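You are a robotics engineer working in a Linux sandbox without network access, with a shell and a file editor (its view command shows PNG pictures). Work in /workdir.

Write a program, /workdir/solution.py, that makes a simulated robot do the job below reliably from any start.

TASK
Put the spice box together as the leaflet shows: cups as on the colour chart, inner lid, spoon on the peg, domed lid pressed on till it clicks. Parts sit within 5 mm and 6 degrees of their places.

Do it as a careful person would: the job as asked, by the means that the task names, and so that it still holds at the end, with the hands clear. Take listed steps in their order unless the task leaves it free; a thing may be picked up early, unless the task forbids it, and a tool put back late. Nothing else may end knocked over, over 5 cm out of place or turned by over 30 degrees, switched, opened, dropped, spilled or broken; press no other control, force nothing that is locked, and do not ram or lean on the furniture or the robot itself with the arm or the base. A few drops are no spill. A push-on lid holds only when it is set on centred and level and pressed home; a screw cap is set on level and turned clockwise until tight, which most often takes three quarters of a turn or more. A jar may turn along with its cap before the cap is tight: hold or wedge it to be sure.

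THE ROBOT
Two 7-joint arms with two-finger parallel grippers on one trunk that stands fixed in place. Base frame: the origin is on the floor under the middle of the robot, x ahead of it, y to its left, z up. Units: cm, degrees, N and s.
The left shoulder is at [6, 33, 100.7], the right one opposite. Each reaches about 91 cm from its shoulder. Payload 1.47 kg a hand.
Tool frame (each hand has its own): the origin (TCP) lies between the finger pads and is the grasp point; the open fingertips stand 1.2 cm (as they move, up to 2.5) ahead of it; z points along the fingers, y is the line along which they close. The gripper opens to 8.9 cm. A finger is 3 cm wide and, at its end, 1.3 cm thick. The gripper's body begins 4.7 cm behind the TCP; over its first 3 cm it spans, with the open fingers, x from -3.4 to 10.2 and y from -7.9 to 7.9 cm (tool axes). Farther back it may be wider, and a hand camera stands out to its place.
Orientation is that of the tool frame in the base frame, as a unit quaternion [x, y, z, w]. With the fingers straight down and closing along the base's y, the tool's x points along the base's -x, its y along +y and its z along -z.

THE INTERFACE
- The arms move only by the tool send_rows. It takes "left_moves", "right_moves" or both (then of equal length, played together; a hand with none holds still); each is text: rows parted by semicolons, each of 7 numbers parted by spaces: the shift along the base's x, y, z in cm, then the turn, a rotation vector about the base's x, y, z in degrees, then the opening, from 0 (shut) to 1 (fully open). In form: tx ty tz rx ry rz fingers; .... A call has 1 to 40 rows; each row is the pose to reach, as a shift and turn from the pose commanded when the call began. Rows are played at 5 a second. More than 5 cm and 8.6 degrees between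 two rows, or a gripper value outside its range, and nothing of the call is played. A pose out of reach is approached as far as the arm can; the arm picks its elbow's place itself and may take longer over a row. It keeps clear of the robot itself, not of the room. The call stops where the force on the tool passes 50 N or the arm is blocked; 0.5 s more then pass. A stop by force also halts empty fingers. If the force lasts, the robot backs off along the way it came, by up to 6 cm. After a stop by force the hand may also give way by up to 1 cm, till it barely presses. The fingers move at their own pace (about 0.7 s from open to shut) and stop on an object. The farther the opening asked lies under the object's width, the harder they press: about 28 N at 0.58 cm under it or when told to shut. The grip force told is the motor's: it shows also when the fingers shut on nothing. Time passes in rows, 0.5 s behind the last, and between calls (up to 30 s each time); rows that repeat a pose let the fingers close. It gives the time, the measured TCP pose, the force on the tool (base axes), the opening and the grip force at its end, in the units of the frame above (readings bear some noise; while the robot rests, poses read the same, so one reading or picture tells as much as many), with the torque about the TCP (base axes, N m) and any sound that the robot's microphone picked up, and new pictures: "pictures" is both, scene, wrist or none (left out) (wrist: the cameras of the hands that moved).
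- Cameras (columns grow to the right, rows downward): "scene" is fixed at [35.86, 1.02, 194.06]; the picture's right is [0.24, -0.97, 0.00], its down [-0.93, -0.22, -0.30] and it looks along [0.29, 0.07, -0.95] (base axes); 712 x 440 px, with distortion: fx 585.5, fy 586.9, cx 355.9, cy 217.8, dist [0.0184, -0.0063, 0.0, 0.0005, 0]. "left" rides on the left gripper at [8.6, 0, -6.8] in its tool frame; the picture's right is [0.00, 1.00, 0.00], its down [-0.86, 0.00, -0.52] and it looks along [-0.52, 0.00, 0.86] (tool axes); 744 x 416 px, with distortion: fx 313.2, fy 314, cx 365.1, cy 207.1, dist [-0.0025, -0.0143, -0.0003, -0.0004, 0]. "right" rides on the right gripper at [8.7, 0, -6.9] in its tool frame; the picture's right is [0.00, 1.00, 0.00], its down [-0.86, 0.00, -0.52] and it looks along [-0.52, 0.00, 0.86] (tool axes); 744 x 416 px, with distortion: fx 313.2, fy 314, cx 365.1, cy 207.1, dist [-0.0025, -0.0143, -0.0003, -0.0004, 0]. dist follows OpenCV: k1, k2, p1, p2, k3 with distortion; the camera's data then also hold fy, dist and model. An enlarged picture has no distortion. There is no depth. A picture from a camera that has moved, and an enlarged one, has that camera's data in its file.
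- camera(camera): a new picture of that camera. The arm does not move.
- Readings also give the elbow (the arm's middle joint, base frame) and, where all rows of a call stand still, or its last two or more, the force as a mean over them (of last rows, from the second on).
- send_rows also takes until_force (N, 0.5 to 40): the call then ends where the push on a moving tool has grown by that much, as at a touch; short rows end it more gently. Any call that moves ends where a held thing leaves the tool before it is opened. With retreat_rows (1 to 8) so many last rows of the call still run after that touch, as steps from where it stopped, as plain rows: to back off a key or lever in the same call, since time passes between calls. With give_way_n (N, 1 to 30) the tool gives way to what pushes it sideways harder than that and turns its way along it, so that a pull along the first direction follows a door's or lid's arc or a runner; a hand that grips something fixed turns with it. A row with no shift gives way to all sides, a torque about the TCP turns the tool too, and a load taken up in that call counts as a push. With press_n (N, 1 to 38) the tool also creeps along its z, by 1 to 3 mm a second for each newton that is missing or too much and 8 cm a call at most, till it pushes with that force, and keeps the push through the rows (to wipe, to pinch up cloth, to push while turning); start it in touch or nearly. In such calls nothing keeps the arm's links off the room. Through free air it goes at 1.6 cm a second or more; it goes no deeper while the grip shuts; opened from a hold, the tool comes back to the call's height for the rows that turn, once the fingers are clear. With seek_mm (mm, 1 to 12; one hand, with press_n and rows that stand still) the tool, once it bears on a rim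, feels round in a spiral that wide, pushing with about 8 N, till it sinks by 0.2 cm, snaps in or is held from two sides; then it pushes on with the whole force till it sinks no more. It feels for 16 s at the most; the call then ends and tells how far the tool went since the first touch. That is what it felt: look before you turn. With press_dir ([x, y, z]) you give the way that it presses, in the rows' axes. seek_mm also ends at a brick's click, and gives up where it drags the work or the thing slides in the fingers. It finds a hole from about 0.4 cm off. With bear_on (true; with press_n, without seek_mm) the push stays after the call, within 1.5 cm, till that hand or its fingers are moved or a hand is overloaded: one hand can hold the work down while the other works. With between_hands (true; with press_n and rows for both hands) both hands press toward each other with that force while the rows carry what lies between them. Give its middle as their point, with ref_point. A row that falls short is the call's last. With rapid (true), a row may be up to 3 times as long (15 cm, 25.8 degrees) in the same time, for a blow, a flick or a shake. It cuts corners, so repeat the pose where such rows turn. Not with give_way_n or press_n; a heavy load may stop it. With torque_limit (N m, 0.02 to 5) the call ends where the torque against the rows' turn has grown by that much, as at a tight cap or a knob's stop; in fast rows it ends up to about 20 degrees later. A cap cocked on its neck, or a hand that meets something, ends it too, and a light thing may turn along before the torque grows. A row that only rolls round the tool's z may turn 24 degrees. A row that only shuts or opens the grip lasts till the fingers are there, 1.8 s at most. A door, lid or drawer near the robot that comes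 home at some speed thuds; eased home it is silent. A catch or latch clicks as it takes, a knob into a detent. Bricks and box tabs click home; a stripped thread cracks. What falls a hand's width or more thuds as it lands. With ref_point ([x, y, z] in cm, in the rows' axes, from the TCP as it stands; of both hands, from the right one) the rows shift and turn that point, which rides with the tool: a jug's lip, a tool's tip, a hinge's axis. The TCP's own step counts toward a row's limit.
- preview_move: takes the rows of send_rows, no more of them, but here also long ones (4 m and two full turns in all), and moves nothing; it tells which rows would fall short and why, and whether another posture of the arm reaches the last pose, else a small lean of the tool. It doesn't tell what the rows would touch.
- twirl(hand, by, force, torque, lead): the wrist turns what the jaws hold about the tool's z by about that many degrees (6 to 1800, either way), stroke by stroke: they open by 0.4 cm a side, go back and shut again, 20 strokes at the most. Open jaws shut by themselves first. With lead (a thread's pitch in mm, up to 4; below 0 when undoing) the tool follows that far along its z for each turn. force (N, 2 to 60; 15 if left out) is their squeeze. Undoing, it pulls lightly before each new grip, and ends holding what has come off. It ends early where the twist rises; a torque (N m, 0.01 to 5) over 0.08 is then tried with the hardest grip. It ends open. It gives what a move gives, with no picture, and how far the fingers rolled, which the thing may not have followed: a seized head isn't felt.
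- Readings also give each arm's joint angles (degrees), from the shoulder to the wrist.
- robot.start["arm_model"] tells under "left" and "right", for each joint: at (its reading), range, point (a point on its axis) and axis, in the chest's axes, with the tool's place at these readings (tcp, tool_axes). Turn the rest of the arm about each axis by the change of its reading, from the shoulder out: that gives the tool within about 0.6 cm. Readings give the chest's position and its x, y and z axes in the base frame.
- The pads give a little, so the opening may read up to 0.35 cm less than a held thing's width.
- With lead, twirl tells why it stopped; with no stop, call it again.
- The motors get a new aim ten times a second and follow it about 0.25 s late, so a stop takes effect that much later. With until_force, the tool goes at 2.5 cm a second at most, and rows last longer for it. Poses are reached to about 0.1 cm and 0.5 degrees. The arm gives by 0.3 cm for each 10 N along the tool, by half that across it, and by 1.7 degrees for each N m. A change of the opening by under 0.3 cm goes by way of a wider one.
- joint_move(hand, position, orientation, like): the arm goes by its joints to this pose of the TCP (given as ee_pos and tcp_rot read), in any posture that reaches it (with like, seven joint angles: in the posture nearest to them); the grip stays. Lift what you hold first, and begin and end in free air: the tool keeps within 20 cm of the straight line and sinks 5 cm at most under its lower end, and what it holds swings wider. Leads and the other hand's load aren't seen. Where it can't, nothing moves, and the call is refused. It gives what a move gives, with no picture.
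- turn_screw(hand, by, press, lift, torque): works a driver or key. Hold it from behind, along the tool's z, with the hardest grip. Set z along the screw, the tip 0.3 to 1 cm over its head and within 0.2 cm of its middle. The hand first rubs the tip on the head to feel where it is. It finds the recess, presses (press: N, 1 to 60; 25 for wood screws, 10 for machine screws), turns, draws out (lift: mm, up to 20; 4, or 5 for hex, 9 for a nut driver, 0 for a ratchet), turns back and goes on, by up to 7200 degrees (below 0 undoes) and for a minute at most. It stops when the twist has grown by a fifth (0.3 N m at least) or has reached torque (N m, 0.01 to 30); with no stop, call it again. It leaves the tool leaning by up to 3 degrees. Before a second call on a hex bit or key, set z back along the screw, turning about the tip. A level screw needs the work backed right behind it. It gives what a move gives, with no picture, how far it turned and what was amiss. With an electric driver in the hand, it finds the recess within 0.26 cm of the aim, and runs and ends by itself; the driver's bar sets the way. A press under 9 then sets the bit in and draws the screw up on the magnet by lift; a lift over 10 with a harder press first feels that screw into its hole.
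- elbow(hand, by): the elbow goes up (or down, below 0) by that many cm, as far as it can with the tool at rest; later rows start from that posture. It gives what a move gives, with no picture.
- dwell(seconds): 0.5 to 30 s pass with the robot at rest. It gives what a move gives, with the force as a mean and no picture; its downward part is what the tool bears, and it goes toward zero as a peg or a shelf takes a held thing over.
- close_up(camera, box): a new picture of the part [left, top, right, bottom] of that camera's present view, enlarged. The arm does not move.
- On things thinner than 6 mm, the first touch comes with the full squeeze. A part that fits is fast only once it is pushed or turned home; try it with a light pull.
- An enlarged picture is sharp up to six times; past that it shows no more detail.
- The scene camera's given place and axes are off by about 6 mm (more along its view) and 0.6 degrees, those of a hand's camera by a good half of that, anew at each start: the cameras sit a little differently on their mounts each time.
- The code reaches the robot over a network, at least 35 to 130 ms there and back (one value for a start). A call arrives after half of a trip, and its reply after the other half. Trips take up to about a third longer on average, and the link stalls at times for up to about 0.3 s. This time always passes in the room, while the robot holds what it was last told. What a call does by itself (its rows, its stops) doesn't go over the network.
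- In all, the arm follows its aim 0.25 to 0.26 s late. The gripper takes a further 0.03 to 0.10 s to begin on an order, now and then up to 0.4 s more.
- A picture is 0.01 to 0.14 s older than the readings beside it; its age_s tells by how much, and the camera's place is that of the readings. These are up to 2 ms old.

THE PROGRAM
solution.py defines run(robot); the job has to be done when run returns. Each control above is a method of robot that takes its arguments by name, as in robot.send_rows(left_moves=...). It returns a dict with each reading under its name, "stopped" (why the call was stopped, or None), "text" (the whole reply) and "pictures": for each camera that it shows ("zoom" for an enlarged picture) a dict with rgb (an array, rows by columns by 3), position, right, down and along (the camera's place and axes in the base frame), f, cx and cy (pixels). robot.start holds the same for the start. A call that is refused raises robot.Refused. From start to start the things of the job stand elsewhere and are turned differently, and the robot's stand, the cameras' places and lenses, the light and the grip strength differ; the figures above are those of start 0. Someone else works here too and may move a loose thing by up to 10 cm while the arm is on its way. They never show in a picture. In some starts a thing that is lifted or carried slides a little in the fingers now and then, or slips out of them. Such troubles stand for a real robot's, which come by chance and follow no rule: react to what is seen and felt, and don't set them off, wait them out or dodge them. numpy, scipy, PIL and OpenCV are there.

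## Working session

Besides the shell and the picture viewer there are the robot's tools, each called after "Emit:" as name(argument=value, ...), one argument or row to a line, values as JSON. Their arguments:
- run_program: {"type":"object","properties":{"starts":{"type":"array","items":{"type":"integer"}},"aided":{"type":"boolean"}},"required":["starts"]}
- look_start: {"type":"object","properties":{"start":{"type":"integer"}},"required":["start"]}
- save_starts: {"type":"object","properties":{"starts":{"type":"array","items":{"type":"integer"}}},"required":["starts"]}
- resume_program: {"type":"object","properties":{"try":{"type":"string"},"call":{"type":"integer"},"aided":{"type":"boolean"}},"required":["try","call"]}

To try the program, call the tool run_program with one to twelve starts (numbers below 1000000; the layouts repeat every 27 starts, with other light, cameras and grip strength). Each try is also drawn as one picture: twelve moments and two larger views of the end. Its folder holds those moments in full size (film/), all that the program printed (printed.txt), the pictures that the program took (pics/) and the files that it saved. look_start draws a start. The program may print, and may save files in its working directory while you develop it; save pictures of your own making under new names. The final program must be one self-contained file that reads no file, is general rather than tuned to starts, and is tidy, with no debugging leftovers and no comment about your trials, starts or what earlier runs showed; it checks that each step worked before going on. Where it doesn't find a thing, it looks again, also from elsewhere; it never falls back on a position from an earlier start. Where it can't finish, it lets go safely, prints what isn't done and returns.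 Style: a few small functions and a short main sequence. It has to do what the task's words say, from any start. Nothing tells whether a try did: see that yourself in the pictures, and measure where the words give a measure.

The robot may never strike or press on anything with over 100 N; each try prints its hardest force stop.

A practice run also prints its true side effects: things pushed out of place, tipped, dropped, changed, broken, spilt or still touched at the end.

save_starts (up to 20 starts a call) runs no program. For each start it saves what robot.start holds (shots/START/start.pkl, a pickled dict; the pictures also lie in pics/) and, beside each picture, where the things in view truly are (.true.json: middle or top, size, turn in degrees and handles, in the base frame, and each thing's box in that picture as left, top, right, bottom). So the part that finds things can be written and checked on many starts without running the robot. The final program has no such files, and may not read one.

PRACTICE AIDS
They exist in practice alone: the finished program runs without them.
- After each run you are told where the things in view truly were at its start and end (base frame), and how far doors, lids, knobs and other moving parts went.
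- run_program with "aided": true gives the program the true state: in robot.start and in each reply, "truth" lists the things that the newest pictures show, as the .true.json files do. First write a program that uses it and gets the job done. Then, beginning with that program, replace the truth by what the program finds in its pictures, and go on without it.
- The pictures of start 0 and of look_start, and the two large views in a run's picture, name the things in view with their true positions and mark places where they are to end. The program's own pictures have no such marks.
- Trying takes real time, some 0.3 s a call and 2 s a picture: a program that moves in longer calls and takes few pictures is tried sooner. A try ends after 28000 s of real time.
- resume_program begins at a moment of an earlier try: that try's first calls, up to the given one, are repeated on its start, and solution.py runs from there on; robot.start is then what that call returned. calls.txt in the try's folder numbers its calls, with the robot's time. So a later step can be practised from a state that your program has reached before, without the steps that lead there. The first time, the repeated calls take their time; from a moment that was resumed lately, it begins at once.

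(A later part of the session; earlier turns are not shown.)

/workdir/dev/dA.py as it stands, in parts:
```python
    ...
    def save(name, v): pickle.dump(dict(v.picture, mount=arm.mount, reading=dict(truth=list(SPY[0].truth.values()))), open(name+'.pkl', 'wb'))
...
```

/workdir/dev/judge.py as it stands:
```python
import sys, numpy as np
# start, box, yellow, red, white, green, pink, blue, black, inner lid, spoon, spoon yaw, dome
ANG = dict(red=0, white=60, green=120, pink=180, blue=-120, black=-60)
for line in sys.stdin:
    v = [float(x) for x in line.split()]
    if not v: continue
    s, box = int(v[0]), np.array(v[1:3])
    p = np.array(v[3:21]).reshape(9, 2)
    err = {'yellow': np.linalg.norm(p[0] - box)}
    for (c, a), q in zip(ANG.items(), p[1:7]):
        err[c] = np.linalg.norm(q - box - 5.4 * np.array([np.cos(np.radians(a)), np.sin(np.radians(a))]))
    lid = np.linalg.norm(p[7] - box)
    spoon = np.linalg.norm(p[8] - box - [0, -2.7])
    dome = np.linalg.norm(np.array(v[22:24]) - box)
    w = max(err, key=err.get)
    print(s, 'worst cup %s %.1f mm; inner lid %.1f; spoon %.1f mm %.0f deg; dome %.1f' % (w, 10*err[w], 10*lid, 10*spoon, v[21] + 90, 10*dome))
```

View /workdir/runs/032_start329/film.png

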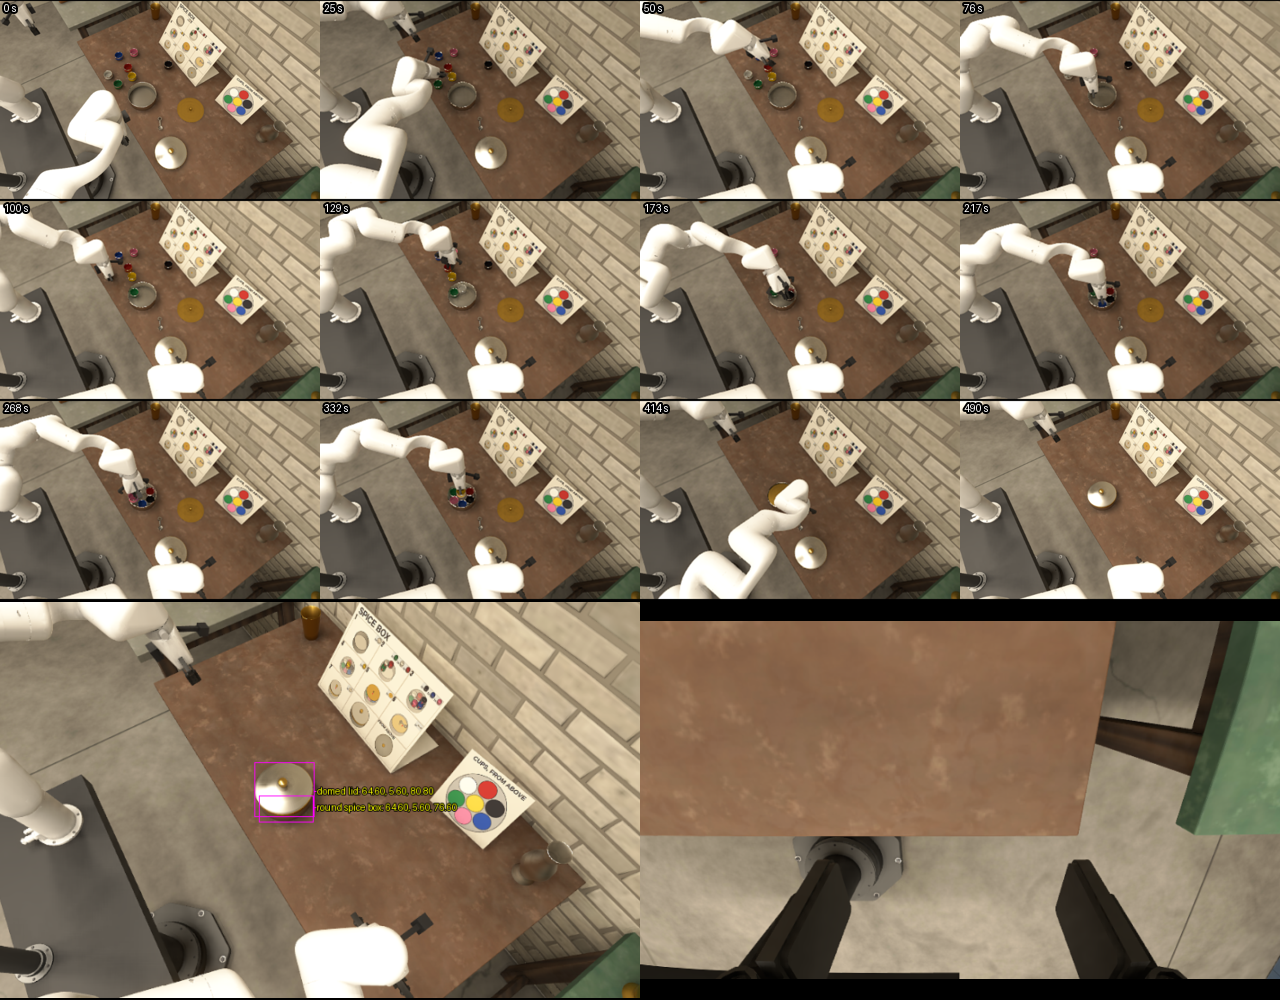

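View /workdir/runs/032_start330/film.png

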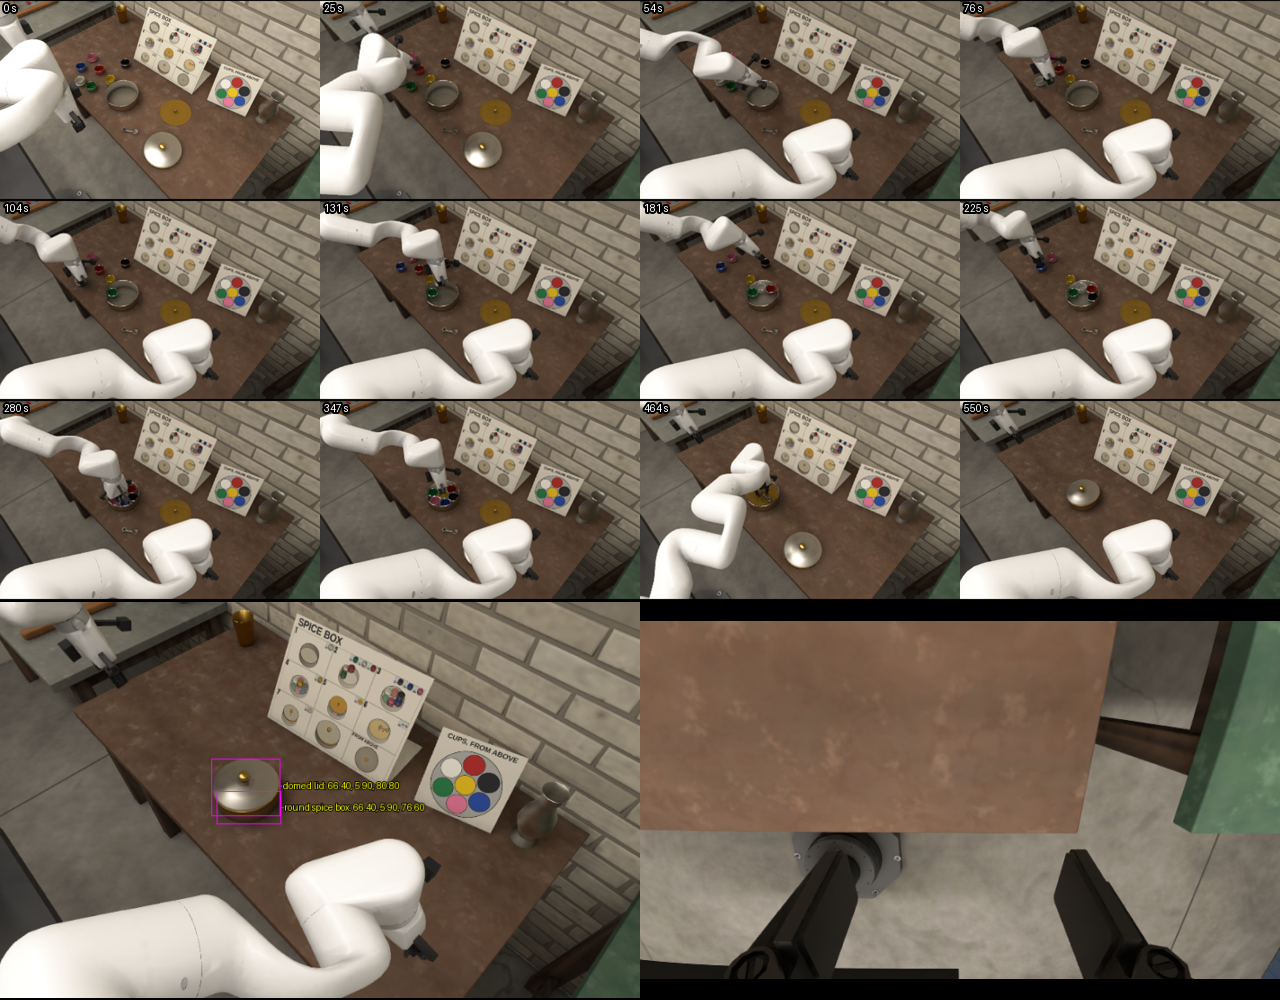

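```bash
cd /workdir && python3 dev/judge.py <<'E'
321 66.9 7.0 67.1 7.2 72.4 7.0 69.6 11.7 64.3 11.7 61.6 7.0 64.3 2.3 69.7 2.4 67.0 7.0 66.9 4.3 -91 66.9 7.0
322 69.7 6.2 69.5 6.3 75.0 6.1 72.3 10.8 66.8 10.8 64.3 6.1 67.2 1.5 72.4 1.6 69.6 6.0 69.6 3.3 -89 69.7 6.2
323 68.7 3.5 68.8 3.8 74.1 3.6 71.4 8.2 66.1 8.2 63.4 3.6 66.0 -1.0 71.4 -1.1 68.9 3.5 68.9 0.7 -91 68.7 3.5
324 68.7 4.3 68.7 4.3 74.1 4.1 71.4 9.0 66.0 8.8 63.5 4.3 66.1 -0.5 71.5 -0.3 68.5 4.3 68.6 1.6 -90 68.7 4.3
325 67.1 5.4 67.2 5.6 72.5 5.3 69.9 10.0 64.4 9.9 61.8 5.2 64.5 0.7 69.8 0.8 67.2 5.5 67.1 2.8 -90 67.1 5.4
326 66.9 4.2 67.1 4.4 72.3 4.4 69.6 8.9 64.2 8.9 61.6 4.4 64.3 -0.3 69.6 -0.3 66.8 4.1 66.8 1.4 -90 66.9 4.2
327 70.4 4.4 70.5 4.5 75.7 4.4 73.2 9.0 67.7 9.0 65.2 4.4 67.8 -0.2 73.1 -0.2 70.5 4.3 70.5 1.7 -91 70.4 4.4
328 70.7 2.9 70.7 3.0 76.1 3.1 73.4 7.4 68.0 7.4 65.4 2.7 68.3 -2.0 73.5 -1.8 70.6 3.0 70.6 0.2 -90 70.7 2.9
329 64.6 5.6 64.6 5.7 69.9 5.4 67.2 10.3 61.9 10.3 59.2 5.6 62.0 0.9 67.1 0.9 nan nan 64.5 3.2 -89 64.6 5.6
330 66.4 5.9 66.5 6.0 71.8 5.7 69.2 10.5 63.8 10.5 61.1 5.8 63.9 1.1 69.1 1.2 66.2 5.9 66.3 3.3 -89 66.4 5.9
331 64.4 4.8 64.5 5.1 69.8 4.8 67.1 9.5 61.8 9.5 59.1 4.9 61.7 0.3 67.0 0.3 64.7 4.8 64.6 2.0 -91 64.4 4.8
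332 68.4 5.4 68.6 5.6 73.9 5.3 71.2 10.0 65.9 10.1 63.3 5.4 65.8 0.7 71.2 0.8 68.3 5.2 68.3 2.4 -89 68.4 5.4
E
ls runs/032_start329 runs/032_start329/film; ls runs/032_start329/pics | tail -20; tail -50 runs/032_start329/calls.txt | cut -c1-160
```

```text
321 worst cup yellow 2.8 mm; inner lid 1.0; spoon 0.0 mm -1 deg; dome 0.0
322 worst cup yellow 2.2 mm; inner lid 2.2; spoon 2.2 mm 1 deg; dome 0.0
323 worst cup yellow 3.2 mm; inner lid 2.0; spoon 2.2 mm -1 deg; dome 0.0
324 worst cup red 2.0 mm; inner lid 2.0; spoon 1.0 mm 0 deg; dome 0.0
325 worst cup yellow 2.2 mm; inner lid 1.4; spoon 1.0 mm 0 deg; dome 0.0
326 worst cup yellow 2.8 mm; inner lid 1.4; spoon 1.4 mm 0 deg; dome 0.0
327 worst cup pink 2.0 mm; inner lid 1.4; spoon 1.0 mm -1 deg; dome 0.0
328 worst cup blue 3.7 mm; inner lid 1.4; spoon 1.0 mm 0 deg; dome 0.0
329 worst cup red 2.2 mm; inner lid nan; spoon 3.2 mm 1 deg; dome 0.0
330 worst cup blue 2.4 mm; inner lid 2.0; spoon 1.4 mm 1 deg; dome 0.0
331 worst cup yellow 3.2 mm; inner lid 3.0; spoon 2.2 mm -1 deg; dome 0.0
332 worst cup pink 3.0 mm; inner lid 2.2; spoon 3.2 mm 1 deg; dome 0.0
runs/032_start329:
calls.txt
film
film.png
pics
printed.txt
solution.py

runs/032_start329/film:
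00_0s.png
01_25s.png
02_50s.png
03_76s.png
04_100s.png
05_129s.png
06_173s.png
07_217s.png
08_268s.png
09_332s.png
10_414s.png
11_490s.png
315_right.json
315_right.png
317_right.json
317_right.png
319_right.json
319_right.png
321_right.json
321_right.png
323_right.json
323_right.png
325_right.json
325_right.png
326_right.json
326_right.png
328_right.json
328_right.png
343_right.json
343_right.png
346_right.json
346_right.png
254 406.8 s camera
255 410.2 s send_rows
256 410.3 s camera
257 413.8 s send_rows
258 418.2 s send_rows
259 419.8 s send_rows
260 421.0 s send_rows
261 423.0 s send_rows
262 425.5 s send_rows
263 425.6 s camera
264 426.7 s send_rows
265 427.9 s send_rows
266 430.4 s send_rows
267 431.8 s send_rows
268 433.2 s send_rows
269 436.0 s send_rows
270 436.1 s camera
271 437.3 s send_rows
272 437.4 s camera
273 437.8 s camera
274 439.0 s send_rows
275 439.1 s camera
276 443.5 s send_rows
277 443.5 s camera
278 446.9 s send_rows
279 446.9 s camera
280 450.7 s send_rows
281 450.8 s camera
282 452.0 s send_rows
283 452.1 s camera
284 452.6 s camera
285 453.8 s send_rows
286 454.1 s camera
287 458.8 s send_rows
288 461.0 s send_rows
289 463.6 s send_rows
290 464.9 s send_rows
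291 466.9 s send_rows
292 471.3 s send_rows
293 472.7 s send_rows
294 473.8 s send_rows
295 477.2 s send_rows
296 478.6 s send_rows
297 480.8 s send_rows
298 482.2 s send_rows
299 484.2 s send_rows
300 484.2 s camera
301 485.4 s send_rows
302 485.4 s camera
303 490.4 s send_rows
```

```bash
cd /workdir && python3 - <<'E'
from PIL import Image, ImageDraw
d='runs/032_start329/pics/'
names=['325_right','326_right','328_right','343_right']
im=Image.new('RGB',(1488,832))
for i,n in enumerate(names):
    p=Image.open(d+n+'.png').convert('RGB'); ImageDraw.Draw(p).text((5,5),n,fill='yellow')
    im.paste(p,((i%2)*744,(i//2)*416))
im.save('/tmp/m329.png')
E
for s in 328 329 330; do echo $s; grep -c . runs/032_start$s/calls.txt; cat runs/032_start$s/printed.txt; done; cmp solution.py runs/032_start329/solution.py && echo identical; grep -n "open(\|truth\|pickle\|import " solution.py
```

```text
328
311
The spice box is put together.
329
303
Trying again: the grip missed.
The spice box is put together.
330
326
Trying again: the part slipped out.
Trying again: the part slipped out.
Trying again: the part slipped out.
The spice box is put together.
identical
7:from collections import namedtuple
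8:from contextlib import suppress
9:from functools import partial, reduce
10:from itertools import product
12:import cv2
13:import numpy as np
14:from scipy import ndimage, optimize
15:from scipy.spatial.transform import Rotation
```

View /tmp/m329.png

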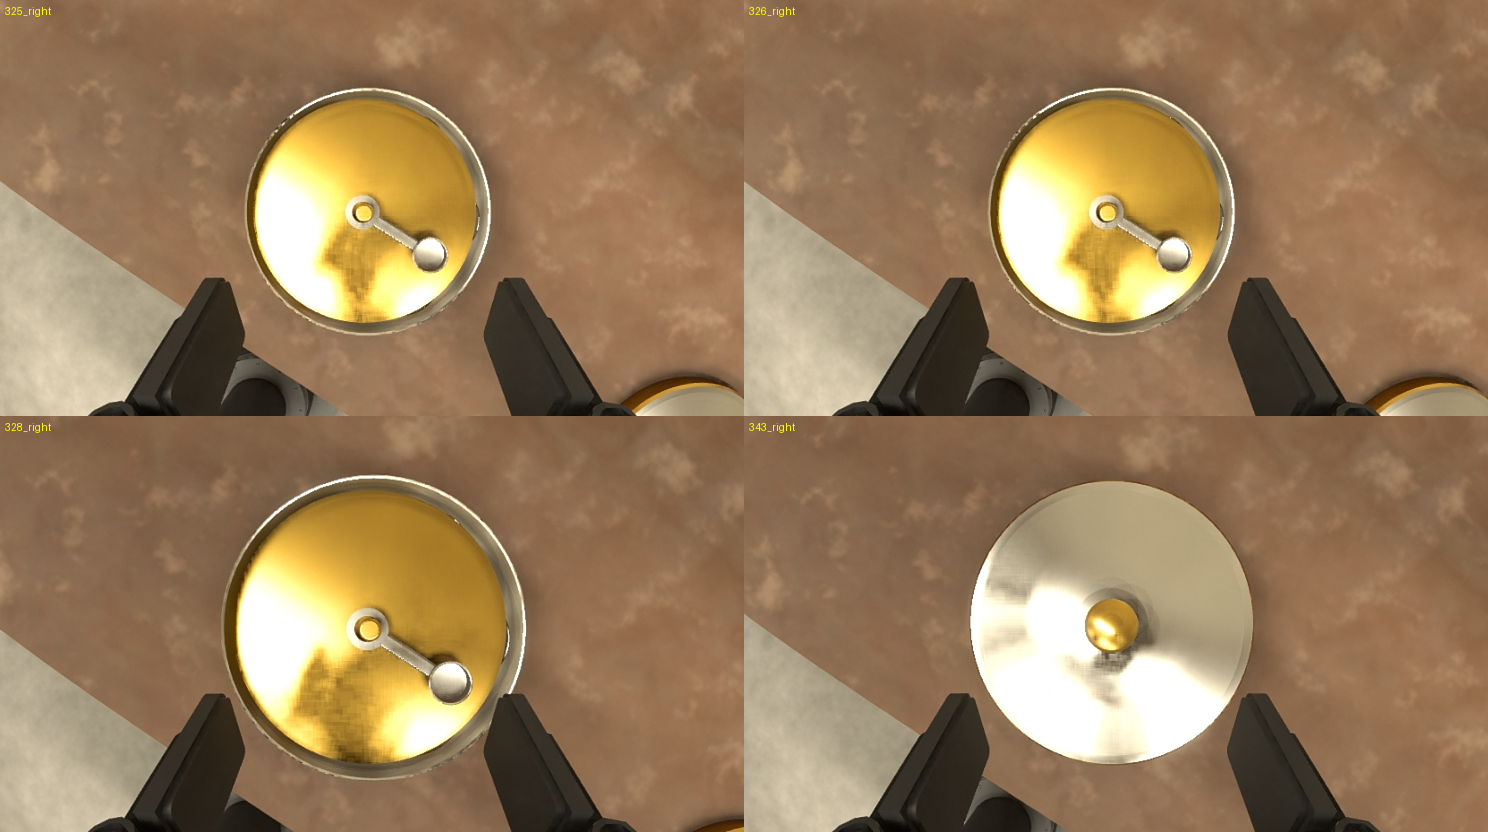

